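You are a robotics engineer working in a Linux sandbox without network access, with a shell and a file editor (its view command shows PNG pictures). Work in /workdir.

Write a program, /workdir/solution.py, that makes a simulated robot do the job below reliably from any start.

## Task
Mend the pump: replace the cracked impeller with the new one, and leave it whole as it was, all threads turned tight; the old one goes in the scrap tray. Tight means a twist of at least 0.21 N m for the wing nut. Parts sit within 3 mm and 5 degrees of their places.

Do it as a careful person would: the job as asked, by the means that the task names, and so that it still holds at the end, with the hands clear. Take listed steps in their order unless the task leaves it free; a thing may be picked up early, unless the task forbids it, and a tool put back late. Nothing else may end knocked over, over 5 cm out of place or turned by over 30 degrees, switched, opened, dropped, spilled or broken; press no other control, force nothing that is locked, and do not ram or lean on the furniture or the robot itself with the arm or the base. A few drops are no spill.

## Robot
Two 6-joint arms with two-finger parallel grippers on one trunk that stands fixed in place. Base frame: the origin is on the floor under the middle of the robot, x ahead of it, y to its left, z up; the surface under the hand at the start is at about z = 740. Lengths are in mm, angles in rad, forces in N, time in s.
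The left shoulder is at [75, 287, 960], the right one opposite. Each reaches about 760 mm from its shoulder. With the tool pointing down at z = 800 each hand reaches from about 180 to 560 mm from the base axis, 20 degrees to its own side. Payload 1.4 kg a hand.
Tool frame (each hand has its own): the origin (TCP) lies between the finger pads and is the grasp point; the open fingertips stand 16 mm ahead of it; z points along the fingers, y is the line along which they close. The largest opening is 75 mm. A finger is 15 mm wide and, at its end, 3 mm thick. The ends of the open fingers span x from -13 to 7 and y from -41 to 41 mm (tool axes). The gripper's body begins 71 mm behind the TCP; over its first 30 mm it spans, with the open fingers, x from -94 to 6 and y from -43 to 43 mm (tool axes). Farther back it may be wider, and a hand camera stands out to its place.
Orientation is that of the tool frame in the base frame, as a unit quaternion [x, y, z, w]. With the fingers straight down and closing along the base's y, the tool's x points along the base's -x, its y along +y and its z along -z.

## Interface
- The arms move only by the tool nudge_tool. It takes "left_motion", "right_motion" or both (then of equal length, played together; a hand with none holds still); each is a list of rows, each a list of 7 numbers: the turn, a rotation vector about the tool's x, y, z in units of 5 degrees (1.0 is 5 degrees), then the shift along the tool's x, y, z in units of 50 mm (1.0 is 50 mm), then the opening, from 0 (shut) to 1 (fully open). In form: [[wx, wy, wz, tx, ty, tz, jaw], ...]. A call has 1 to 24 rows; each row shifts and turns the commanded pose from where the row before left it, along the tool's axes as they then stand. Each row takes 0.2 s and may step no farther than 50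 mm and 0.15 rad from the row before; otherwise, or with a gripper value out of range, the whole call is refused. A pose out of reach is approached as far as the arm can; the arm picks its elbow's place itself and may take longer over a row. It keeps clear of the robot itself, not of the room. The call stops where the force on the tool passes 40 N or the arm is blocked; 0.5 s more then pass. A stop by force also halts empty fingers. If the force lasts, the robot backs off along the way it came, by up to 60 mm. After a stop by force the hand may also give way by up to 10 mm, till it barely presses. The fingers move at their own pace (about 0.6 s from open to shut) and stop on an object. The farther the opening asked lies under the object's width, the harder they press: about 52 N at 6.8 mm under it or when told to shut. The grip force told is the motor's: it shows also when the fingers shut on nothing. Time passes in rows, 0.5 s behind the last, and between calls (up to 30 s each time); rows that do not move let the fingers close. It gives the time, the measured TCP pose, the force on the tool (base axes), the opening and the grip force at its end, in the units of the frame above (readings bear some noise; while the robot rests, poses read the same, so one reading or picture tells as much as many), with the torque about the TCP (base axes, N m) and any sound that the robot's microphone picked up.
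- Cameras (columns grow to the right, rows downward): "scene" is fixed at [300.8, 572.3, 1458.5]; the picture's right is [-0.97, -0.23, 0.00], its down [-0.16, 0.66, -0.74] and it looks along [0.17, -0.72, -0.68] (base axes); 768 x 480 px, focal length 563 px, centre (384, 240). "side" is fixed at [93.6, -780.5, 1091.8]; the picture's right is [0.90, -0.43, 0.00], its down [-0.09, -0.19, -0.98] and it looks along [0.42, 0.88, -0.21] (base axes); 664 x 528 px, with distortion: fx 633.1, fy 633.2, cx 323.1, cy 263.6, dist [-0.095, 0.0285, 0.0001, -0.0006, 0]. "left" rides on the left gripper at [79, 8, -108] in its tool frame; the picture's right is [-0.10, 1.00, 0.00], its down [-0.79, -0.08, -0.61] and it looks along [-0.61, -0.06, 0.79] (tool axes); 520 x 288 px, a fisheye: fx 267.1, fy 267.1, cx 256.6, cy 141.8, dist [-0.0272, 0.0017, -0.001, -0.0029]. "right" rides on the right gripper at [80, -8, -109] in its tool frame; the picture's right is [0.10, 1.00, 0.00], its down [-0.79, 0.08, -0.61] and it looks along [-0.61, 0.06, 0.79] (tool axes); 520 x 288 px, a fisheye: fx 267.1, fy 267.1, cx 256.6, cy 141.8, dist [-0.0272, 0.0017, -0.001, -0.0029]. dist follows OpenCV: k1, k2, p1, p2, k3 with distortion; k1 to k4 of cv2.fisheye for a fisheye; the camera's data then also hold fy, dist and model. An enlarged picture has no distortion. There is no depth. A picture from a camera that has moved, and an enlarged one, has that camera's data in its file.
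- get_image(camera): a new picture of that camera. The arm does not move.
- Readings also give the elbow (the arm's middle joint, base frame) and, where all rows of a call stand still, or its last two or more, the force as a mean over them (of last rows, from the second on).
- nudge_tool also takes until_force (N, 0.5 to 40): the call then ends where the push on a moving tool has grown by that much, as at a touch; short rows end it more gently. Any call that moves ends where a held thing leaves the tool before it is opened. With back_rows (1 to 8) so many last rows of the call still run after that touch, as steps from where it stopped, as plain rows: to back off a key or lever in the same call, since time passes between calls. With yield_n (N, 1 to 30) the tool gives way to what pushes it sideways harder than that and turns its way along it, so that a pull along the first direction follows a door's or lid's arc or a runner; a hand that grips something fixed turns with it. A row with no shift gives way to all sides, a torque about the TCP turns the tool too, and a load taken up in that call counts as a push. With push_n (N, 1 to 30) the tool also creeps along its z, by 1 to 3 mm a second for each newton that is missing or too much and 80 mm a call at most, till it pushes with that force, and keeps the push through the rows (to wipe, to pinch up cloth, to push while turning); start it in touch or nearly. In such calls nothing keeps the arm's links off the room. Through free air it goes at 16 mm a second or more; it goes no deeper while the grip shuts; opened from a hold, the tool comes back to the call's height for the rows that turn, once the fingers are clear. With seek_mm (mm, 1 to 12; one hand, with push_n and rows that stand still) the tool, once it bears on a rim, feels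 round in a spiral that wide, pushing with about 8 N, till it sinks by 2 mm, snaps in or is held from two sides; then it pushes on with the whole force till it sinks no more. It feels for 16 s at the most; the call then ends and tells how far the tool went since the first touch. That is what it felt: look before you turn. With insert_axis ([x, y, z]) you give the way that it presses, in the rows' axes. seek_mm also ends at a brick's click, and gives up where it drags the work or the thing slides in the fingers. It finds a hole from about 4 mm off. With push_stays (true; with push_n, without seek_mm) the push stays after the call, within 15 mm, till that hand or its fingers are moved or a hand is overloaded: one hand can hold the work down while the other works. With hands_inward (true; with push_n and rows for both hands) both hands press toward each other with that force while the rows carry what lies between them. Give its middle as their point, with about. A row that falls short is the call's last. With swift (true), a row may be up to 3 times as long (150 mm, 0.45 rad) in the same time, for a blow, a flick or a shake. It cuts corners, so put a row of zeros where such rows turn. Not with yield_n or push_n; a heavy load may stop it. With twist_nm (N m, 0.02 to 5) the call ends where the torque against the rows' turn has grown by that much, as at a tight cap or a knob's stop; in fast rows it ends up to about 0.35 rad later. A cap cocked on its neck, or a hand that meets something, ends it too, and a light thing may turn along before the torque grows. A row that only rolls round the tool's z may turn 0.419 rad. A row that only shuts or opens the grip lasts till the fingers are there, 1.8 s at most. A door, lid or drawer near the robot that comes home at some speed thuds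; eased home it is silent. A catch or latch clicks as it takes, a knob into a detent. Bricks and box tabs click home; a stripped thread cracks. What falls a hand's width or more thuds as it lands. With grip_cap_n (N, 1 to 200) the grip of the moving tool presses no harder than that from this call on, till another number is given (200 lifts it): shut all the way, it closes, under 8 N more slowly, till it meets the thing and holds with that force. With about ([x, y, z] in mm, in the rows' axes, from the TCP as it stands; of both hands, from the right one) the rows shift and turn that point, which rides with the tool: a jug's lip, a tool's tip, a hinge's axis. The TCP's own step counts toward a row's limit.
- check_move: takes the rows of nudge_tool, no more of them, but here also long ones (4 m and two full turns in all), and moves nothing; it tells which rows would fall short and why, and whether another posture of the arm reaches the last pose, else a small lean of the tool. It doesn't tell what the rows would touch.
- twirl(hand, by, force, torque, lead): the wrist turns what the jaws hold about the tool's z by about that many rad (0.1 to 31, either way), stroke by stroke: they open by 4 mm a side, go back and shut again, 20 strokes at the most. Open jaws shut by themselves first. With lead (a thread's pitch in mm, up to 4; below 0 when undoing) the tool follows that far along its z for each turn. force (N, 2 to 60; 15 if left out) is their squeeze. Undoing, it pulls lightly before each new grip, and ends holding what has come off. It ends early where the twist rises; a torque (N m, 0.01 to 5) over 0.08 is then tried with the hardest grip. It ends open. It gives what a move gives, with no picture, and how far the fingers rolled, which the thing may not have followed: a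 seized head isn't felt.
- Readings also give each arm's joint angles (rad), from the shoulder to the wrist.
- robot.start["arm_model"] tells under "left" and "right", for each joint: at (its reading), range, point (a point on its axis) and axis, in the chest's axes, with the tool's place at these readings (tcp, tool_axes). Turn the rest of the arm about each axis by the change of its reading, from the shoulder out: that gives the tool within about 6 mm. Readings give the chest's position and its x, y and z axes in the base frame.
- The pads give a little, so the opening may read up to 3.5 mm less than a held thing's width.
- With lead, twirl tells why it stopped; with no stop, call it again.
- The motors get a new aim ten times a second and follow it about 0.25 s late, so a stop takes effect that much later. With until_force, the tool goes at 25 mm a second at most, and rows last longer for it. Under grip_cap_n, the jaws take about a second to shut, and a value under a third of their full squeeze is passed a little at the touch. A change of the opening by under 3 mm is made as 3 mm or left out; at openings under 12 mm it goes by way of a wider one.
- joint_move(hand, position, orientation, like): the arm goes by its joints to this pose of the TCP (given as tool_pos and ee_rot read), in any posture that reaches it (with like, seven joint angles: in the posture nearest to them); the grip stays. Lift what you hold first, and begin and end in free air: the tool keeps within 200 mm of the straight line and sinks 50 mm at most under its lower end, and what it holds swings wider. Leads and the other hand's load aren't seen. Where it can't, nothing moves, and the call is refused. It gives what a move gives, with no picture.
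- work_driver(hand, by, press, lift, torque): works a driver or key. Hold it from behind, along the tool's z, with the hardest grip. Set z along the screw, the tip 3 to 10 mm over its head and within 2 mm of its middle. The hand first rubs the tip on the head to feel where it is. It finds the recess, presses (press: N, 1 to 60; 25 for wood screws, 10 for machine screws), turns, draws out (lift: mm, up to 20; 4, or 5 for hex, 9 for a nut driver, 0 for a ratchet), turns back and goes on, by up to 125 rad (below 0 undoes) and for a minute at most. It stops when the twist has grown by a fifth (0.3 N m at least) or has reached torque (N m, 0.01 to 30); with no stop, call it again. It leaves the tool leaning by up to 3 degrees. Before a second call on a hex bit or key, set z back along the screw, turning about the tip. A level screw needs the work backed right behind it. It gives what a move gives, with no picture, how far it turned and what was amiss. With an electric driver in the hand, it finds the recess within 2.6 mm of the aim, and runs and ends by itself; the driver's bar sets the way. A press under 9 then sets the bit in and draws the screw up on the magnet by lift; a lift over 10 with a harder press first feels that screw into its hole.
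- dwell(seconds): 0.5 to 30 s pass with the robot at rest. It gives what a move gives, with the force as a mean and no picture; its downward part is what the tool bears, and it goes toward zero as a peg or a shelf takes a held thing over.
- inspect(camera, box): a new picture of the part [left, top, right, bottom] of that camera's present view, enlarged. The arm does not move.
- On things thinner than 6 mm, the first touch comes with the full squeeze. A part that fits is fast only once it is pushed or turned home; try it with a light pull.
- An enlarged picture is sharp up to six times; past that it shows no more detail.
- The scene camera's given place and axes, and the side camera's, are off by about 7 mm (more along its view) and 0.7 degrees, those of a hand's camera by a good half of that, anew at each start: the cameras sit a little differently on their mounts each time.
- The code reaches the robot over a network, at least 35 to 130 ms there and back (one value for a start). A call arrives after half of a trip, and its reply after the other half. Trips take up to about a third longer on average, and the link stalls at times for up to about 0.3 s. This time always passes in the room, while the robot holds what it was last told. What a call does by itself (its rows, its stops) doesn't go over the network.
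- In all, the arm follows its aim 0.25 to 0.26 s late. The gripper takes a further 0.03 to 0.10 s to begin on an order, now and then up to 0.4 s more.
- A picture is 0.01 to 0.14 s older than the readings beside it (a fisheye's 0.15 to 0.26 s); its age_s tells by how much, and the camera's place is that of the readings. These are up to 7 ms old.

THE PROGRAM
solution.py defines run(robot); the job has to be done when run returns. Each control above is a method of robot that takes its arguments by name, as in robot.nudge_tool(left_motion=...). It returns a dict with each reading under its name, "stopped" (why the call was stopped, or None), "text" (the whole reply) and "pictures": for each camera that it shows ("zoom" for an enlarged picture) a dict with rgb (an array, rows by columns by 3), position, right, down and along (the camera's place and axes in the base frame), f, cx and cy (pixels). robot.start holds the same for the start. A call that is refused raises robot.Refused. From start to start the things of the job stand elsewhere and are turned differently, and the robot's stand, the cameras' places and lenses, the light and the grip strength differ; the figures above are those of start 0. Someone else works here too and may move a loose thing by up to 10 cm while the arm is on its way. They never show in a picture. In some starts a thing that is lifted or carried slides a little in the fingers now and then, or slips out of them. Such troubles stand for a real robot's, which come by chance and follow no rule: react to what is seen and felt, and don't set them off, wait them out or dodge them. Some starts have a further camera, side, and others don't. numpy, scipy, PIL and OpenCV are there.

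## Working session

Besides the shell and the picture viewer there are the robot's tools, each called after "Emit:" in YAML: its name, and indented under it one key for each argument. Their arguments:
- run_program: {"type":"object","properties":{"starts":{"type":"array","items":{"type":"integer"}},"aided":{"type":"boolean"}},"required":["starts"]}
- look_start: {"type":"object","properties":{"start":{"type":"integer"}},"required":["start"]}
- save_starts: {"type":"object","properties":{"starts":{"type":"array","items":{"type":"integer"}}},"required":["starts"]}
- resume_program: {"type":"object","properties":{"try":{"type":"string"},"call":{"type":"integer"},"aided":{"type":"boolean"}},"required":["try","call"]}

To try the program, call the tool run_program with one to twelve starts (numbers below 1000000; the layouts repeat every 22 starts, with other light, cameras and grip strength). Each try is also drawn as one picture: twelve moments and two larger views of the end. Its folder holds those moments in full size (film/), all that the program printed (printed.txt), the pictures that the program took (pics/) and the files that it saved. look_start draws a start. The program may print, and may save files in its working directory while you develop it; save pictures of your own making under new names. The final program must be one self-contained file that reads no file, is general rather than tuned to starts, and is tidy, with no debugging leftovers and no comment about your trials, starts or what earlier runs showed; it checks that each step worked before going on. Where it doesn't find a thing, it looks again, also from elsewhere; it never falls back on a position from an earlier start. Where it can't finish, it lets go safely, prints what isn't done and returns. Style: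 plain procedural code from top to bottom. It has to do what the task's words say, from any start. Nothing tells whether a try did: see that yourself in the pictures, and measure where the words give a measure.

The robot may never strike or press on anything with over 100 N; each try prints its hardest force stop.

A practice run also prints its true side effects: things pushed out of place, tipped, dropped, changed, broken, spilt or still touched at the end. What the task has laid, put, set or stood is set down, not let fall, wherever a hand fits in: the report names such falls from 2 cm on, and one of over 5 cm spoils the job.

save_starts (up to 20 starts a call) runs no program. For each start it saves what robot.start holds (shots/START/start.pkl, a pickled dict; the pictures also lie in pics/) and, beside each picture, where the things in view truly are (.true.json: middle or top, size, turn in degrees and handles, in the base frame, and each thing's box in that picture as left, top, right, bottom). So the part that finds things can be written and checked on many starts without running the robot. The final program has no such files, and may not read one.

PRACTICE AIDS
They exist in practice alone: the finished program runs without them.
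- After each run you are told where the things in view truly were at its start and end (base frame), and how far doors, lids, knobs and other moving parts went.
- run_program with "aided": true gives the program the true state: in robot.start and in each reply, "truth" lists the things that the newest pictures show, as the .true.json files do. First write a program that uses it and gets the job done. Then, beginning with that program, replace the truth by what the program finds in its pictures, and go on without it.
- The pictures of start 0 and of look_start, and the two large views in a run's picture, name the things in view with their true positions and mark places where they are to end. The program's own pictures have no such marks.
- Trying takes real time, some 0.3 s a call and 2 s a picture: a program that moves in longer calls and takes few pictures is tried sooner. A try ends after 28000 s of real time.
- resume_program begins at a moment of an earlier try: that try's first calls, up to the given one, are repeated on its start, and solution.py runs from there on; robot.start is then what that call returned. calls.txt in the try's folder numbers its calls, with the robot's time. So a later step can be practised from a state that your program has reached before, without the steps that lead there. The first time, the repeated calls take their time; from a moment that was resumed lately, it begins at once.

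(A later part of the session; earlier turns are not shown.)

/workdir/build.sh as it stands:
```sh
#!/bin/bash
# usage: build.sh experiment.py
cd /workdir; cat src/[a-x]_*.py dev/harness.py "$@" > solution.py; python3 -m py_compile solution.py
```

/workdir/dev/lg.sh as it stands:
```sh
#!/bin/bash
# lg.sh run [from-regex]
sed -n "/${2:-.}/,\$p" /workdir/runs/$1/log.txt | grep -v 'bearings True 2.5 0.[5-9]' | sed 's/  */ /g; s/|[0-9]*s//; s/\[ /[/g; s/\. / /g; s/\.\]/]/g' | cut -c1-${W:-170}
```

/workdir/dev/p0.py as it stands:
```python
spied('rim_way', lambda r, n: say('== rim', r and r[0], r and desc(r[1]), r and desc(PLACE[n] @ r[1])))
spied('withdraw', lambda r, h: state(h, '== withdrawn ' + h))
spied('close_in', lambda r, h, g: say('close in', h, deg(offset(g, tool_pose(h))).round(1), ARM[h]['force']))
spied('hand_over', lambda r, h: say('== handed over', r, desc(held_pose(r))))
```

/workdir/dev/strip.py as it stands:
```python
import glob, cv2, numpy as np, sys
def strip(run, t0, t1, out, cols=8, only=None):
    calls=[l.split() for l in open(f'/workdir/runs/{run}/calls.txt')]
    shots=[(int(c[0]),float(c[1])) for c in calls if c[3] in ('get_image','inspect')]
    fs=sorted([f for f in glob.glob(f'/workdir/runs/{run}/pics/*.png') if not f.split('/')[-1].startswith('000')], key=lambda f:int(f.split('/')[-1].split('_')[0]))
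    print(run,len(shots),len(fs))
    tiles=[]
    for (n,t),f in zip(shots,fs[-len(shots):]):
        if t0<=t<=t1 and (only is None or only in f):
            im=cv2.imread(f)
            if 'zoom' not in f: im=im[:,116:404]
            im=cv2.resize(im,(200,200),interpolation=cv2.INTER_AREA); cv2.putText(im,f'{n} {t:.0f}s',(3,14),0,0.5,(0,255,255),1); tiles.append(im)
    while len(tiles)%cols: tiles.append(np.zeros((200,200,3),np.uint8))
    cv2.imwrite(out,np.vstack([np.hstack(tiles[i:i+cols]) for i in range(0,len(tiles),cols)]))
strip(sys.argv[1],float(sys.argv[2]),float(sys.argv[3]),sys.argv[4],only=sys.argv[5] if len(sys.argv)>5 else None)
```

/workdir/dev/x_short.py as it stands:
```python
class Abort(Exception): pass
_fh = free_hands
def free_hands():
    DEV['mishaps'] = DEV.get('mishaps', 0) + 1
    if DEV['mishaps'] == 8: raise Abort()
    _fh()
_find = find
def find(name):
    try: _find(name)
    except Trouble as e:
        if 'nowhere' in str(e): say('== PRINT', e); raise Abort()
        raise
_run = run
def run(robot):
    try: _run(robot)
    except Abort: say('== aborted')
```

Emit:
run_program:
  starts: [322,344,366]

```text
start 322: the program ran to its end; ended at 1204 s after 843 calls; force stops 0; side effects: none; picture: runs/060_start322/film.png
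truly, at the start (base frame, mm): new impeller middle [491.0, 291.0, 774.0], turned -116.0 degrees; pump cover middle [505.0, 100.0, 843.0], turned -90.0 degrees; wing nut middle [505.0, 158.0, 846.0], turned -90.0 degrees; wing nut middle [505.0, 42.0, 846.0], turned -90.0 degrees; scrap tray top [575.0, -130.0, 756.0], turned -90.0 degrees; pump body middle [505.0, 100.0, 801.0], turned -90.0 degrees; pump work board middle [505.0, 100.0, 750.0], turned -90.0 degrees; scrap tray middle [575.0, -130.0, 764.0], turned -90.0 degrees
truly, at the end (base frame, mm): new impeller middle [505.0, 100.0, 824.0], turned -150.0 degrees; pump cover middle [504.0, 100.0, 843.0], turned -90.0 degrees; wing nut middle [505.0, 158.0, 846.0], turned 13.0 degrees; wing nut middle [505.0, 42.0, 846.0], turned 46.0 degrees; cracked impeller middle [574.0, -128.0, 778.0], turned -90.0 degrees; scrap tray top [575.0, -130.0, 756.0], turned -90.0 degrees; pump body middle [505.0, 100.0, 801.0], turned -90.0 degrees; scrap tray middle [575.0, -130.0, 764.0], turned -90.0 degrees; pump work board middle [505.0, 100.0, 750.0], turned -90.0 degrees
Mishap: the cover is not where it was.

start 344: the program ran to its end; ended at 1402 s after 907 calls; force stops 0; side effects: none; picture: runs/060_start344/film.png
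truly, at the start (base frame, mm): new impeller middle [491.0, 291.0, 774.0], turned -116.0 degrees; pump cover middle [505.0, 100.0, 843.0], turned -90.0 degrees; wing nut middle [505.0, 158.0, 846.0], turned -90.0 degrees; wing nut middle [505.0, 42.0, 846.0], turned -90.0 degrees; scrap tray top [575.0, -130.0, 756.0], turned -90.0 degrees; pump body middle [505.0, 100.0, 801.0], turned -90.0 degrees; pump work board middle [505.0, 100.0, 750.0], turned -90.0 degrees; scrap tray middle [575.0, -130.0, 764.0], turned -90.0 degrees
truly, at the end (base frame, mm): new impeller middle [505.0, 100.0, 824.0], turned -150.0 degrees; pump cover middle [500.0, 102.0, 853.0], turned -93.0 degrees; wing nut middle [399.0, 174.0, 762.0], turned 68.0 degrees; wing nut middle [369.0, 116.0, 762.0], turned 57.0 degrees; cracked impeller middle [576.0, -132.0, 778.0], turned -90.0 degrees; scrap tray top [575.0, -130.0, 756.0], turned -90.0 degrees; pump body middle [505.0, 100.0, 801.0], turned -90.0 degrees; scrap tray middle [575.0, -130.0, 764.0], turned -90.0 degrees
Mishap: the old impeller slipped out of the fingers.
Mishap: the cover does not sit in the fingers as it should.
Mishap: the cover does not sit in the fingers as it should.
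Mishap: the pump is not where it was.
Mishap: the cover does not go on.
Mishap: the cover slipped out of the fingers.
Mishap: the pump is not where it was.
Mishap: the pump is not where it was.
Stopped: too many mishaps with the cover. Not done: put the cover back, tighten the left nut, tighten the right nut.

start 366: the program ran to its end; ended at 1594 s after 1002 calls; force stops 0; side effects: none; picture: runs/060_start366/film.png
truly, at the start (base frame, mm): new impeller middle [491.0, 291.0, 774.0], turned -116.0 degrees; pump cover middle [505.0, 100.0, 843.0], turned -90.0 degrees; wing nut middle [505.0, 158.0, 846.0], turned -90.0 degrees; wing nut middle [505.0, 42.0, 846.0], turned -90.0 degrees; scrap tray top [575.0, -130.0, 756.0], turned -90.0 degrees; pump body middle [505.0, 100.0, 801.0], turned -90.0 degrees; pump work board middle [505.0, 100.0, 750.0], turned -90.0 degrees; scrap tray middle [575.0, -130.0, 764.0], turned -90.0 degrees
truly, at the end (base frame, mm): new impeller middle [506.0, 100.0, 824.0], turned -150.0 degrees; pump cover middle [506.0, 99.0, 843.0], turned -89.0 degrees; wing nut middle [505.0, 157.0, 846.0], turned 15.0 degrees; wing nut middle [506.0, 41.0, 847.0], turned 56.0 degrees; cracked impeller middle [574.0, -133.0, 778.0], turned -90.0 degrees; scrap tray top [575.0, -130.0, 756.0], turned -90.0 degrees; scrap tray middle [575.0, -130.0, 764.0], turned -90.0 degrees; pump body middle [505.0, 99.0, 801.0], turned -90.0 degrees
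Mishap: the right nut is not on its stud.
Mishap: the fingers did not close on the right nut.
Mishap: the fingers did not close on the right nut.
Mishap: the fingers did not close on the right nut.
```

```bash
cd /workdir; cat runs/060_start344/printed.txt; awk '{printf "%s:%s:%s ", $1,$2,substr($4,1,3)} END{print ""}' <(sed -n '470,600p' runs/060_start344/calls.txt); python3 dev/strip.py 060_start344 730 900 v/s344.png zoom
```

```text
Mishap: the old impeller slipped out of the fingers.
Mishap: the cover does not sit in the fingers as it should.
Mishap: the cover does not sit in the fingers as it should.
Mishap: the pump is not where it was.
Mishap: the cover does not go on.
Mishap: the cover slipped out of the fingers.
Mishap: the pump is not where it was.
Mishap: the pump is not where it was.
Stopped: too many mishaps with the cover. Not done: put the cover back, tighten the left nut, tighten the right nut.
470:700.6:nud 471:702.0:nud 472:703.8:nud 473:706.2:nud 474:706.3:get 475:706.3:ins 476:711.0:nud 477:712.2:nud 478:713.4:nud 479:715.0:nud 480:716.2:nud 481:717.4:nud 482:718.5:nud 483:719.7:nud 484:720.9:nud 485:722.1:nud 486:723.3:nud 487:724.5:nud 488:725.7:nud 489:726.9:nud 490:728.3:nud 491:729.9:nud 492:731.1:nud 493:732.1:nud 494:733.9:nud 495:733.9:get 496:734.0:ins 497:739.2:nud 498:740.4:nud 499:740.5:get 500:740.5:ins 501:743.0:nud 502:743.1:get 503:743.1:ins 504:745.1:nud 505:746.7:nud 506:747.9:nud 507:749.4:nud 508:754.6:nud 509:755.8:nud 510:755.9:get 511:756.0:ins 512:760.6:nud 513:762.4:nud 514:762.5:get 515:762.6:ins 516:764.8:nud 517:767.0:nud 518:768.2:nud 519:769.2:nud 520:771.0:nud 521:771.0:get 522:771.1:ins 523:772.5:nud 524:773.3:nud 525:775.1:nud 526:777.7:nud 527:778.9:nud 528:779.0:get 529:779.3:ins 530:792.5:nud 531:793.7:nud 532:793.8:get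 533:793.9:ins 534:796.1:nud 535:796.1:get 536:796.2:ins 537:798.2:nud 538:799.8:nud 539:800.9:nud 540:801.9:nud 541:806.9:nud 542:808.1:nud 543:808.2:get 544:808.3:ins 545:812.2:nud 546:814.0:nud 547:814.1:get 548:814.1:ins 549:816.3:nud 550:818.5:nud 551:819.7:nud 552:820.7:nud 553:822.5:nud 554:822.5:get 555:822.6:ins 556:824.1:nud 557:824.9:nud 558:826.7:nud 559:829.7:nud 560:830.9:nud 561:830.9:get 562:833.2:ins 563:835.2:nud 564:836.4:nud 565:836.5:get 566:839.3:nud 567:840.5:nud 568:840.6:get 569:843.4:nud 570:844.6:nud 571:844.7:get 572:848.8:nud 573:850.0:nud 574:850.1:get 575:851.6:ins 576:853.6:nud 577:854.8:nud 578:854.9:get 579:857.7:nud 580:858.9:nud 581:859.0:get 582:861.9:nud 583:863.0:nud 584:863.1:get 585:866.0:nud 586:867.2:nud 587:869.8:nud 588:871.0:nud 589:871.2:get 590:871.5:ins 591:885.5:nud 592:886.7:nud 593:886.7:get 594:886.8:ins 595:889.3:nud 596:889.4:get 597:889.5:ins 598:891.5:nud 599:893.1:nud 600:894.1:nud 
060_start344 306 306
```

View /workdir/runs/060_start344/film.png

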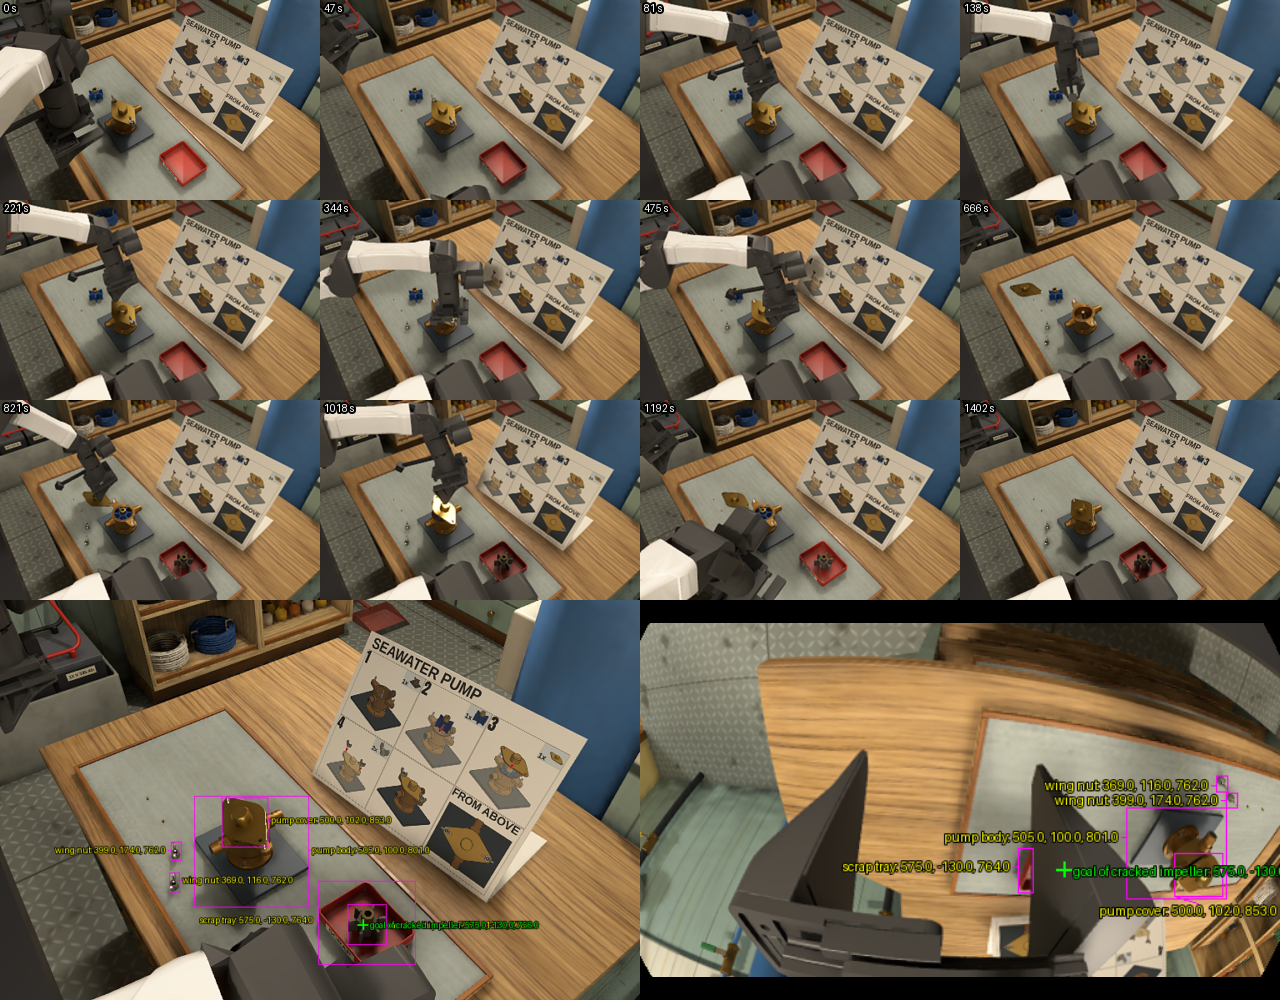

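View /workdir/v/s344.png

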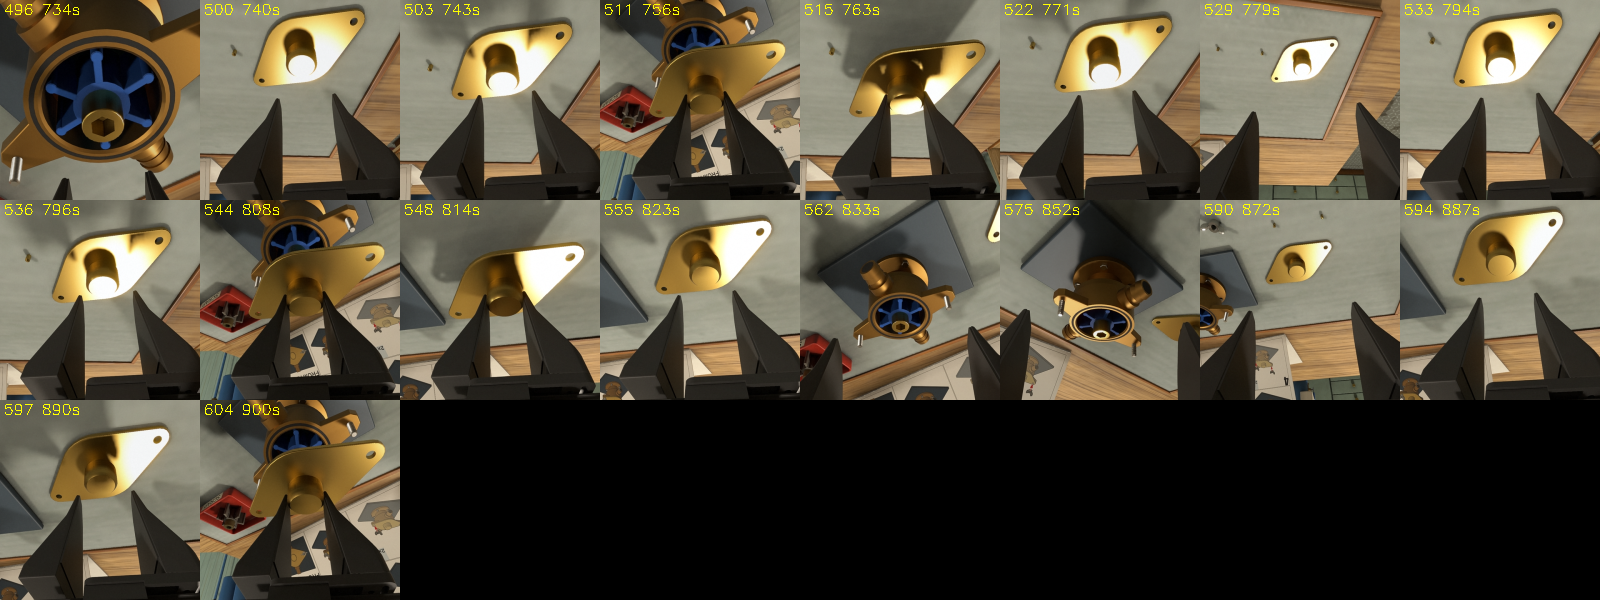

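```bash
cd /workdir; cp -r src bak/src_060; ./build.sh dev/common_x.py dev/p0.py dev/x_short.py; cat dev/common_x.py | cut -c1-260; python3 dev/strip.py 060_start344 895 1420 v/s344b.png zoom
```

```text
def tr(*n): say([(t[0], t[1], t[2].get('yaw'), t[2].get('tilt'), t[2].get('foot_top_z')) for t in truths(*n)])
def spied(name, after, before=None):
    inner = globals()[name]
    def outer(*a, **k):
        if before: before(*a, **k)
        try: r = inner(*a, **k)
        except Trouble as e:
            if not getattr(e, 'told', 0): e.told = 1; say('!!', name, e); [state(h) for h in HANDS if h in [x for x in a if isinstance(x, str)]]
            raise
        after(r, *a, **k); return r
    globals()[name] = outer
def true_of(name, pose):
    if not DEV.get('last'): return ''
    key = {'ld': 'cracked', 'ew': 'new', 'ov': 'cover', 'ef': 'nut', 'ig': 'nut', 'ra': 'tray'}[name[1:3]]
    for t in DEV['last']:
        if t['name'] == 'pump body' and 'centre' in t: DEV['pump'] = np.array(t['centre']) * [1, 1, 0]
    o = DEV.get('pump', np.zeros(3))
    c = [(np.array(t[1]) - o, t[2].get('yaw'), t[2].get('tilt'), t[2].get('foot_top_z')) for t in truths(key) if t[1]]
    return ('true', min(c, key=lambda x: np.hypot(*(x[0] - pose[:3, 3])[:2]))) if c else ''
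def _fit(r, pictures, solids, pose, *a, **k): DEV['fit'] = r
spied('fit', _fit)
spied('snap', lambda r, h, w=None: DEV.setdefault('snaps', []).append((DEV['n'], r)))
def flush_snaps():
    n = DEV['n']
    for DEV['n'], p in DEV.pop('snaps', []): keep(p, 'z' if p.get('model') != 'fisheye' else 'w')
    DEV['n'] = n
spied('bearings', lambda r, ps, doubt, *a: (say('bearings', r, doubt, DEV['fit'][1], deg(offset(DEV['fit'][0], at(z=SEAT)))), flush_snaps()))
def _match(r, p, s, pose, *a): DEV.setdefault('m', []).append((round(float(r[1]), 2), desc(r[0]), deg(offset(r[0], pose)).round(1)))
def _best(*a, end=''): m = DEV.pop('m', None) or [(0,)]; say(*a, len(m), *max(m, key=lambda x: x[0]), end)
spied('match', _match); spied('spot', lambda r, h, n, *a: _best('spot', n, r, end=true_of(n, PLACE[n])))
spied('examine', lambda r, h: _best('examine', r, ARM[h]['squash'], ARM[h]['gap'], end=true_of(ARM[h]['holds'], held_pose(h))))
spied('recognise', lambda r, p, part, poses, *a: (say('recognise r', part['radius'], poses[0][:2, 3].round(), r[1], desc(r[0])), flush_snaps()))
spied('plausible', lambda r, p, n, pose: say('plausible', n, r, np.median(warmth(p, project(p, apply(inv(p['pose']) @ pose, [b['middle'] for b in PARTS[n]['solids'] if b['filled']]))))))
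def _anyhow(r, p, part, point, *a):
    r = sorted(r, key=lambda f: -f[0]); say('anyhow', point.round(), *[(round(float(m), 1), desc(q)) for m, q in r[:1]]); flush_snaps()
spied('recognise_anyhow', _anyhow)
spied('comb', lambda r, p, n, last: say('== comb', n, n in PLACE and desc(PLACE[n]), n in PLACE and true_of(n, PLACE[n])))
spied('rescue_way', lambda r, n: say('== rescue', n, r and r[0], r and desc(r[1]), r and desc(PLACE[n] @ r[1])))
spied('carry_to', lambda r, h, pose, *a: say('carry err', offset(held_pose(h), pose)[:3].round(1), 'trim', ARM[h]['trim'][:3].round(1)))
spied('bear_to', lambda r, h, poses, press=0: say('bear', press, desc(held_pose(h)), 'F', ARM[h]['force'].round(), ARM[h]['gap']))
spied('miss_of', lambda r, *a: say('miss', r))
spied('pinch', lambda r, h, n: state(h, 'pinch ' + n) if 'nut' not in n or not on_pump(n) else 0)
spied('stroke', lambda r, h, n, y, e, *a: say('stroke', round(y), round(e), 'read', desc(tool_pose(h)), 'Tz', ARM[h]['torque'][2], 'F', ARM[h]['force'].round(), ARM[h]['gap'], ARM[h]['grip']))
spied('let_go', lambda r, h: state(h, 'let go'))
spied('travel', lambda r, h, goal, *a, **k: say('travel', h, desc(tool_pose(h)), 'err', offset(tool_pose(h), goal)[:3].round(1), ARM[h]['gap']))
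spied('best_way', lambda r, n, *a: say('way', n, r and r[0], r and desc(r[1])))
spied('parking', lambda r, h, *a: say('parking', a, desc(r)))
spied('anchor', lambda r, p: say('anchor', desc(JOB['stand'])))
spied('enter', lambda r, h, *a: say('== entered', desc(held_pose(h))))
spied('calibrate', lambda r, h: say('mount', h, deg(offset(ARM[h]['mount'], ARM[h]['told_mount']))))
spied('survey', lambda r: (say('== survey', [(n, desc(PLACE[n]), true_of(n, PLACE[n])) for n in ('tray', 'new impeller') if n in PLACE]), cv2.imwrite(f"bare{DEV['n']}.png", JOB['bare'] * np.uint8(255)), checkpoint(f"s{DEV['n']}")))
for _n in ('move', 'play', 'reach_for', 'regrip', 'come_to_nut', 'do_up', 'unscrew', 'park', 'fetch', 'set_down', 'find', 'find_pump', 'look'): spied(_n, lambda *a, **k: 0)
def _done(r, step, name): say('== done', step.__name__, name, 't', DEV['reply'].get('time')); checkpoint(f"{DEV['n']}")
spied('attempt', _done)
spied('free_hands', lambda r: 0, lambda: say('== free hands'))
def print(*a): say('== PRINT', *a); builtins.print(*a)
real_run = run
def run(robot):
    try: real_run(Spy(robot))
    except Exception:
        import traceback; say(traceback.format_exc()); raise
    finally: flush_snaps()
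    say('== end', DEV['reply'].get('time'))
060_start344 306 306
```

Emit:
run_program:
  starts: [344,366]
  aided: true

```text
start 344: the program ran to its end; ended at 1361 s after 938 calls; force stops 1, the hardest at 40 N; side effects: none; picture: runs/061_start344/film.png
truly, at the start (base frame, mm): new impeller middle [491.0, 291.0, 774.0], turned -116.0 degrees; pump cover middle [505.0, 100.0, 843.0], turned -90.0 degrees; wing nut middle [505.0, 158.0, 846.0], turned -90.0 degrees; wing nut middle [505.0, 42.0, 846.0], turned -90.0 degrees; scrap tray top [575.0, -130.0, 756.0], turned -90.0 degrees; pump body middle [505.0, 100.0, 801.0], turned -90.0 degrees; pump work board middle [505.0, 100.0, 750.0], turned -90.0 degrees; scrap tray middle [575.0, -130.0, 764.0], turned -90.0 degrees
truly, at the end (base frame, mm): new impeller middle [505.0, 100.0, 824.0], turned -150.0 degrees; pump cover middle [506.0, 100.0, 843.0], turned -90.0 degrees; wing nut middle [505.0, 157.0, 846.0], turned 13.0 degrees; wing nut middle [506.0, 42.0, 847.0], turned 43.0 degrees; cracked impeller middle [575.0, -128.0, 778.0], turned -90.0 degrees; scrap tray top [575.0, -130.0, 756.0], turned -90.0 degrees; pump body middle [505.0, 99.0, 801.0], turned -90.0 degrees; scrap tray middle [575.0, -130.0, 764.0], turned -90.0 degrees
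Mishap: the cover does not sit in the fingers as it should.
Mishap: the cover does not sit in the fingers as it should.
Mishap: the right nut does not sit in the fingers as it should.

start 366: the program ran to its end; ended at 1194 s after 854 calls; force stops 0; side effects: none; picture: runs/061_start366/film.png
truly, at the start (base frame, mm): new impeller middle [491.0, 291.0, 774.0], turned -116.0 degrees; pump cover middle [505.0, 100.0, 843.0], turned -90.0 degrees; wing nut middle [505.0, 158.0, 846.0], turned -90.0 degrees; wing nut middle [505.0, 42.0, 846.0], turned -90.0 degrees; scrap tray top [575.0, -130.0, 756.0], turned -90.0 degrees; pump body middle [505.0, 100.0, 801.0], turned -90.0 degrees; pump work board middle [505.0, 100.0, 750.0], turned -90.0 degrees; scrap tray middle [575.0, -130.0, 764.0], turned -90.0 degrees
truly, at the end (base frame, mm): new impeller middle [505.0, 100.0, 824.0], turned -150.0 degrees; pump cover middle [505.0, 100.0, 843.0], turned -90.0 degrees; wing nut middle [505.0, 158.0, 846.0], turned 17.0 degrees; wing nut middle [505.0, 42.0, 847.0], turned 69.0 degrees; cracked impeller middle [574.0, -131.0, 778.0], turned -90.0 degrees; scrap tray top [575.0, -130.0, 756.0], turned -90.0 degrees; scrap tray middle [575.0, -130.0, 764.0], turned -90.0 degrees; pump body middle [505.0, 100.0, 801.0], turned -90.0 degrees; pump work board middle [505.0, 100.0, 750.0], turned -90.0 degrees
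```

```bash
cd /workdir; W=215 dev/lg.sh 061_start344 'done put_on new' | grep -v stroke | cut -c1-215 | head -130
```

```text
#442 == done put_on new impeller t None
#442 checkpoint 442
#442 way cover left [-3.2 1.9 22.2] yaw -30.0 tilt 15.0
#444 travel left [-95 301.5 832.1] yaw 11.9 tilt 14.8 err [-0.4 -0.8 4.4] 44.5
#446 spot cover True 1 0.78 [-91.1 303.4 752.2] yaw 41.9 tilt 0.7 [0.1 0.5 1.8 0.1 -0 -0.1] ('true', (array([-93., 298., 763]), -47.0, 0, [752.0, 775.0]))
#449 spot cover True 1 0.75 [-90.4 303.3 752.2] yaw 41.9 tilt 0.7 [0.6 -0 0 0 0.1 0 ] ('true', (array([-93., 298., 763]), -47.0, 0, [752.0, 775.0]))
#451 close in left [1.2 0.4 -0.1 0.2 -0.2 0 ] [1.2 0.02 -0.3 ]
#452 pinch cover [-95.1 301.7 774.6] yaw 11.9 tilt 14.1 F [-1.6 0.17 0 ] T [0 -0.09 0 ] gap 30.4 51.8
#454 travel left [-1.7 3.1 903 ] yaw -29.9 tilt 15.2 err [2.8 0.5 2.4] 30.4
#456 examine False 0.0 30.4 2 0.39 [3 3.3 881.9] yaw 1.2 tilt 2.4 [0.2 2.5 1.2 1.8 -1 1.1] ('true', (array([5., 5., 892]), -89.0, 1, [879.0, 904.0]))
#456 !! enter the cover does not sit in the fingers as it should
#456 [-1.3 3.5 902.9] yaw -30.0 tilt 15.2 F [-1.6 -0.03 -2.6 ] T [-0.02 -0.03 -0.03] gap 30.4 52.3
#456 == PRINT Mishap: the cover does not sit in the fingers as it should.
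#456 == free hands
#456 parking (None,) [-75 300 752.1] yaw 41.7 tilt 0.0
#458 travel left [-81.5 298.8 804.4] yaw 11.5 tilt 14.5 err [-1.4 -0.2 -0.1] 30.4
#460 examine False 0.0 30.4 2 0.37 [-77.2 300.8 783.2] yaw 42.7 tilt 2.0 [-1.3 1.8 1 1.8 0.8 1.2] ('true', (array([-80., 298., 792]), -48.0, 1, [781.0, 804.0]))
#460 parking (None,) [-75 300 752.1] yaw 41.7 tilt 0.0
#461 carry err [1.6 -0.3 0.5] trim [-0.1 0.3 -0.2]
#462 bear 0 [-74.9 299.1 752.2] yaw 41.6 tilt 0.2 F [-0 2 4] 30.4
#465 let go [-80.3 297.6 812.1] yaw 11.7 tilt 14.6 F [1.09 0.42 -0.6 ] T [0.01 0.03 -0.01] gap 45.2 0.1
#467 spot cover True 1 0.75 [-76.1 303 752 ] yaw 41.5 tilt 0.4 [-0.8 3.9 -0.1 -0.1 0.3 -0.1] ('true', (array([-79., 298., 763]), -47.0, 0, [752.0, 775.0]))
#472 travel left [-182.3 278.7 964.2] yaw 12.1 tilt 15.9 err [1.3 -1.3 -0.8] 74.9
#473 bearings True 4 0.72 [-0.47 0.2 0.94 -0.04 0.57 0.07]
#474 anyhow [-94 297 775] (18.9, '[-79.8 303.2 755.9] yaw 42.1 tilt 1.1')
#474 plausible cover False 0.52
#474 plausible cover True 0.6
#474 plausible cover True 0.6
#474 == comb cover [-77.1 303.7 752.1] yaw 42.1 tilt 0.0 ('true', (array([-79., 298., 763]), -47.0, 0, [752.0, 775.0]))
#474 way cover left [-3.2 1.9 22.2] yaw -30.0 tilt 15.0
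#476 travel left [-80.2 303.6 830.2] yaw 12.1 tilt 15.2 err [0.5 0.6 0.9] 44.9
#478 spot cover True 1 0.78 [-76.9 303.6 752.3] yaw 41.5 tilt 0.4 [0.2 -0.1 0.2 -0.2 0.3 -0.7] ('true', (array([-79., 298., 763]), -47.0, 0, [752.0, 775.0]))
#481 spot cover True 1 0.75 [-76.2 303.3 752.2] yaw 41.5 tilt 0.6 [0.8 -0.3 -0 -0.1 0.2 0 ] ('true', (array([-79., 298., 763]), -47.0, 0, [752.0, 775.0]))
#483 close in left [0.7 0.7 0.8 -0 -0.1 -0 ] [0.81 -0.78 -0.5 ]
#484 pinch cover [-79.9 300.6 773.5] yaw 11.4 tilt 14.5 F [0.49 0.51 0.8 ] T [-0.18 -0.1 -0.05] gap 30.4 52.3
#486 travel left [-3.1 3.6 900.7] yaw -29.9 tilt 15.3 err [0.7 1.3 1.3] 30.4
#488 examine False 0.0 30.4 2 0.4 [-0.6 4 879.7] yaw -1.2 tilt 2.1 [-1.2 2.2 0.1 1.8 -0.4 -1.4] ('true', (array([3., 6., 888]), -92.0, 0, [876.0, 900.0]))
#488 !! enter the cover does not sit in the fingers as it should
#488 [-3 3.9 900.7] yaw -30.0 tilt 15.3 F [-1.31 0.58 -3 ] T [0.01 -0.02 0.03] gap 30.4 52.4
#488 == PRINT Mishap: the cover does not sit in the fingers as it should.
#488 == free hands
#488 parking (None,) [-30 195 752.1] yaw 26.5 tilt 0.0
#490 travel left [-34.1 194.8 803.6] yaw -3.6 tilt 15.0 err [0.3 -0.5 0.4] 30.0
#492 examine False 0.0 30.0 2 0.38 [-31.4 195.5 782.9] yaw 25.1 tilt 1.8 [-1.9 1.3 0.2 1.8 0.5 -1.2] ('true', (array([-30., 196., 791]), -66.0, 1, [778.0, 803.0]))
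#492 parking (None,) [-30 195 752.1] yaw 26.5 tilt 0.0
#493 carry err [0.7 -0.7 0.4] trim [-0.5 0.6 -0.4]
#494 bear 0 [-29.7 194.5 754.3] yaw 26.6 tilt 0.1 F [1 1 1] 30.4
#497 let go [-34.8 194.6 811.8] yaw -3.2 tilt 14.8 F [-0.59 -0.71 -1 ] T [0.01 -0.06 0.01] gap 45.2 0.0
#499 spot cover True 1 0.73 [-29.9 198.4 752.1] yaw 24.0 tilt 0.4 [0.4 3.4 -2 -0 0.4 -2.7] ('true', (array([-31., 196., 763]), -65.0, 0, [752.0, 775.0]))
#504 travel left [-97.6 49.4 966.4] yaw -25.7 tilt 16.1 err [1.3 1.2 1.4] 74.9
#505 recognise r 95 [0 0] 0.65 [-0.4 -1.2 751.7] yaw 0.5 tilt 0.5
#505 recognise r 95 [12 4] 0.63 [0.4 -2.8 750.2] yaw -0.0 tilt 0.2
#506 bearings True 8 0.7 [-0.47 -0.9 0.88 -0.2 0.34 0.04]
#508 travel left [-98.3 48.5 966.5] yaw -26.0 tilt 16.1 err [0.6 0.4 1.5] 74.9
#509 bearings True 4 0.6 [1.38 0.07 -2.35 -0 -0.04 0.06]
#511 travel left [-109.5 204.7 965.7] yaw -2.8 tilt 16.0 err [0.4 -0.6 0.7] 74.9
#512 bearings True 4 0.62 [0.54 -0.02 -0.65 0.06 0.13 0.11]
#514 travel left [-228.2 261.7 965.4] yaw 10.2 tilt 15.0 err [1.1 -0.6 0.4] 74.9
#515 bearings True 4 0.58 [0.93 0.05 1.2 0.19 0.82 -0.09]
#517 travel right [-133.1 -111.9 962.4] yaw 40.3 tilt 23.0 err [-0.8 0.6 -2.6] 74.9
#518 recognise r 95 [0 0] 0.62 [-0.1 -1.5 754.1] yaw 0.1 tilt 0.5
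#518 recognise r 95 [-30 18] 0.64 [-0.3 -1.4 753.8] yaw 0.1 tilt 0.3
#518 recognise r 95 [-74 165] 0.26 [-111.5 257.4 755.2] yaw 3.6 tilt 0.9
#519 bearings True 8 0.69 [-0.53 -1.67 2.11 0.27 -0.05 0.36]
#521 travel right [-131.9 -111.7 962.9] yaw 40.4 tilt 23.3 err [0.4 0.8 -2.1] 74.9
#522 bearings True 4 0.66 [1.42 -0.58 -0.58 0.01 -0.08 0.2 ]
#524 travel right [-101.4 -241.9 964.2] yaw 21.9 tilt 16.2 err [0.7 -1 -0.8] 74.9
#525 bearings True 4 0.53 [-0.89 -0.78 0.67 -0.62 0.42 0.34]
#527 travel right [-223.6 -309 965.6] yaw 17.4 tilt 14.9 err [1.4 0.7 0.6] 74.9
#528 bearings True 4 0.74 [1.37 -0.98 -0.11 -0.21 -0.22 0.09]
#528 == survey [('tray', '[70 -230.6 750.5] yaw 0.0 tilt 0.2', ('true', (array([70., -229., 764]), -90.0, 0, [752.0, 777.0]))), ('new impeller', '[-0 0 802] yaw -0.1 tilt 0.2', ('true', (array([0., 0., 824]), -150.0
#528 checkpoint s528
#530 travel right [-244.2 -444.6 989.5] yaw 1.0 tilt 0.4 err [-0.9 -0.3 -0.5] 74.9
#532 travel left [-139.9 204.8 964.7] yaw -3.0 tilt 15.8 err [-0.2 0.4 -0.3] 74.9
#533 bearings True 4 0.73 [-0.9 -0.53 0.7 0.18 -0.34 0.07]
#534 anyhow [-49 202 775] (17.5, '[-32.9 198.5 754.3] yaw 24.1 tilt 0.8')
#534 plausible cover True 1.02
#534 plausible cover True 1.01
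#534 plausible cover True 1.01
#534 plausible cover True 1.01
#534 plausible cover True 1.01
#534 plausible cover True 1.0
#534 == comb cover [-31.3 198.4 752.1] yaw 24.1 tilt 0.0 ('true', (array([-31., 196., 763]), -65.0, 0, [752.0, 775.0]))
#534 way cover left [-3.2 1.9 22.2] yaw -30.0 tilt 15.0
#536 travel left [-35.8 200.3 830.2] yaw -5.8 tilt 15.0 err [-0.8 1.5 0.9] 44.9
#538 spot cover True 1 0.76 [-29.7 198.1 752 ] yaw 23.8 tilt 0.2 [1.5 -0.2 -0.1 -0 0.2 -0.2] ('true', (array([-31., 196., 763]), -65.0, 0, [752.0, 775.0]))
#541 spot cover True 1 0.71 [-29.2 197.7 751.3] yaw 23.9 tilt 0.4 [0.5 -0.4 -0.7 -0 0.2 0.1] ('true', (array([-31., 196., 763]), -65.0, 0, [752.0, 775.0]))
#543 close in left [0 0.2 -0.1 0 -0.1 0.1] [-2 0.16 -0.8 ]
#544 pinch cover [-32.6 197.1 774.1] yaw -6.1 tilt 14.6 F [-1.4 0.17 -0.1 ] T [-0.12 -0.09 -0.04] gap 30.4 52.2
#546 travel left [-0.2 1.5 903.1] yaw -29.9 tilt 15.5 err [2.8 -0.3 2.1] 30.4
#548 examine True 0.0 30.4 1 0.43 [2.7 2.3 881.3] yaw 1.3 tilt 2.3 [-0.3 2.9 0.6 2 -1 1.1] ('true', (array([4., 4., 892]), -89.0, 1, [880.0, 904.0]))
#549 carry err [-0.2 0.8 -2.2] trim [-1.3 -0.1 0.2]
#550 carry err [0 -0.3 1.1] trim [-1.3 0.1 -0.3]
#551 bear 0 [-1.2 -1.3 844.2] yaw 0.4 tilt 0.1 F [-1 1 -4] 30.0
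#553 examine True 0.0 30.0 1 0.5 [-1.3 -0.7 844 ] yaw 1.1 tilt 0.5 [0.4 0.1 -0.3 -0.3 -0.4 0.7] ('true', (array([0., 1., 855]), -90.0, 3, [839.0, 870.0]))
#553 miss [-1.02 -0.72]
#554 bear 2 [-0.9 -0.6 841.1] yaw 0.9 tilt 0.3 F [0 0 -1] 30.0
#555 bear 6 [-1 -0.4 834 ] yaw 0.9 tilt 0.1 F [1 -1 2] 30.0
#556 bear 6 [-0.5 -0.4 832.7] yaw 0.9 tilt 0.1 F [2 -1 2] 30.0
#557 bear 1 [-0.3 -1.2 834.1] yaw 0.9 tilt 0.2 F [6 -3 -0] 30.0
#557 == entered [-0.3 -1.2 834.1] yaw 0.9 tilt 0.2
#560 let go [-4 -2.1 893 ] yaw -30.8 tilt 15.1 F [3.72 -1.13 1.3 ] T [0.02 0.02 -0.05] gap 45.2 0.1
#562 spot cover True 1 0.69 [-0.1 0.3 832.1] yaw -0.5 tilt 0.3 [-0.1 0.3 0.1 0.1 0.2 -0.5] ('true', (array([0., 0., 843]), -90.0, 0, [832.0, 855.0]))
#562 == done put_on cover t None
#562 checkpoint 562
#562 way left nut left [3.7 -0 21.7] yaw 180.0 tilt 15.0
#564 travel left [-112.7 91.9 829.3] yaw -22.1 tilt 14.6 err [-0.8 0.1 0.6] 45.2
#566 spot left nut True 1 0.61 [-107 91.5 752.5] yaw 158.1 tilt 0.3 [1.6 1.1 0.5 -0.1 -0 0 ] ('true', (array([-106., 90., 762]), 68.0, 0, [752.0, 773.0]))
#569 spot left nut True 1 0.62 [-106.4 91.7 752 ] yaw 157.9 tilt 0.3 [0.5 0.2 -0.5 0 0 -0.2] ('true', (array([-106., 90., 762]), 68.0, 0, [752.0, 773.0]))
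#571 close in left [0.6 -0.5 -0.4 -0.2 -0.2 -0.1] [1 -0.18 0.7 ]
#572 pinch left nut [-110.4 93.6 774.2] yaw -22.0 tilt 14.4 F [0.38 1.01 -0.2 ] T [0.04 0.05 0 ] gap 30.8 52.0
#574 travel left [-1.8 59.5 902.1] yaw -20.2 tilt 15.0 err [2.4 -0 1.6] 30.8
#576 examine True 0.0 30.8 1 0.66 [4.5 61.4 878.6] yaw 160.9 tilt 1.4 [2.2 3.7 -0.8 0.9 -0.8 1.1] ('true', (array([4., 62., 889]), 70.0, 0, [878.0, 900.0]))
#577 carry err [-1.2 1.5 -1.9] trim [-0.4 -0.3 0.1]
#578 carry err [0.9 -0.9 1.9] trim [-0.7 0.2 -0.8]
#579 bear 0 [0.4 58.5 843.4] yaw 160.1 tilt 0.2 F [-1 0 -0] 30.8
#581 examine True 0.0 30.8 1 0.63 [-0.3 58.5 844.7] yaw 159.9 tilt 1.3 [0.2 -0.1 0.1 -1 -0.6 -0.1] ('true', (array([0., 58., 854]), 69.0, 2, [843.0, 865.0]))
#581 miss [-0.21 0.66]
#582 bear 2 [-0.4 58.1 841.9] yaw 159.8 tilt 0.2 F [-1 1 2] 30.8
#583 bear 6 [-0.1 58.8 840.7] yaw 159.9 tilt 0.2 F [1 -0 7] 30.8
#584 bear 1 [-0.4 58.2 842.2] yaw 159.9 tilt 0.2 F [3 -0 3] 30.8
#584 == entered [-0.4 58.2 842.2] yaw 159.9 tilt 0.2
#587 let go [-5.9 56.5 900.6] yaw -21.1 tilt 13.5 F [-0.11 0.4 -1 ] T [-0.03 -0.01 -0.02] gap 45.6 0.0
#589 spot left nut True 1 0.66 [-0.2 58.5 842.3] yaw 159.1 tilt 0.2 [-0.2 0.5 0.3 0.2 -0.1 -0.9] ('true', (array([0., 58., 852]), 69.0, 0, [842.0, 863.0]))
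#591 travel left [-2.1 57.7 911.5] yaw -19.9 tilt 13.5 err [1.2 -1.5 2.3] 51.9
#593 recognise r 17 [0 58] 0.66 [-0.1 58.2 842.1] yaw 158.3 tilt 0.5
#600 spot left nut True 1 0.67 [-0.2 58.4 842.3] yaw 158.7 tilt 0.3 [-0.1 0.2 0.1 0.1 -0.2 0.4] ('true', (array([0., 58., 852]), 69.0, 0, [842.0, 863.0]))
#606 spot left nut True 1 0.68 [-0.1 58.6 841.8] yaw 70.5 tilt 0.3 [0.1 0.1 -0.2 0.1 -0.1 0.2] ('true', (array([0., 58., 852]), -19.0, 0, [842.0, 863.0]))
#614 spot left nut True 1 0.7 [-0.1 58.3 841.5] yaw -109.3 tilt 0.2 [-0 -0.2 0.2 0.1 -0 0.5] ('true', (array([0., 58., 852]), 161.0, 0, [841.0, 862.0]))
#620 spot left nut True 1 0.67 [-0.2 58.3 841 ] yaw 71.1 tilt 0.2 [-0.1 -0.1 -0 -0 -0 0.9] ('true', (array([0., 58., 851]), -19.0, 0, [841.0, 862.0]))
```

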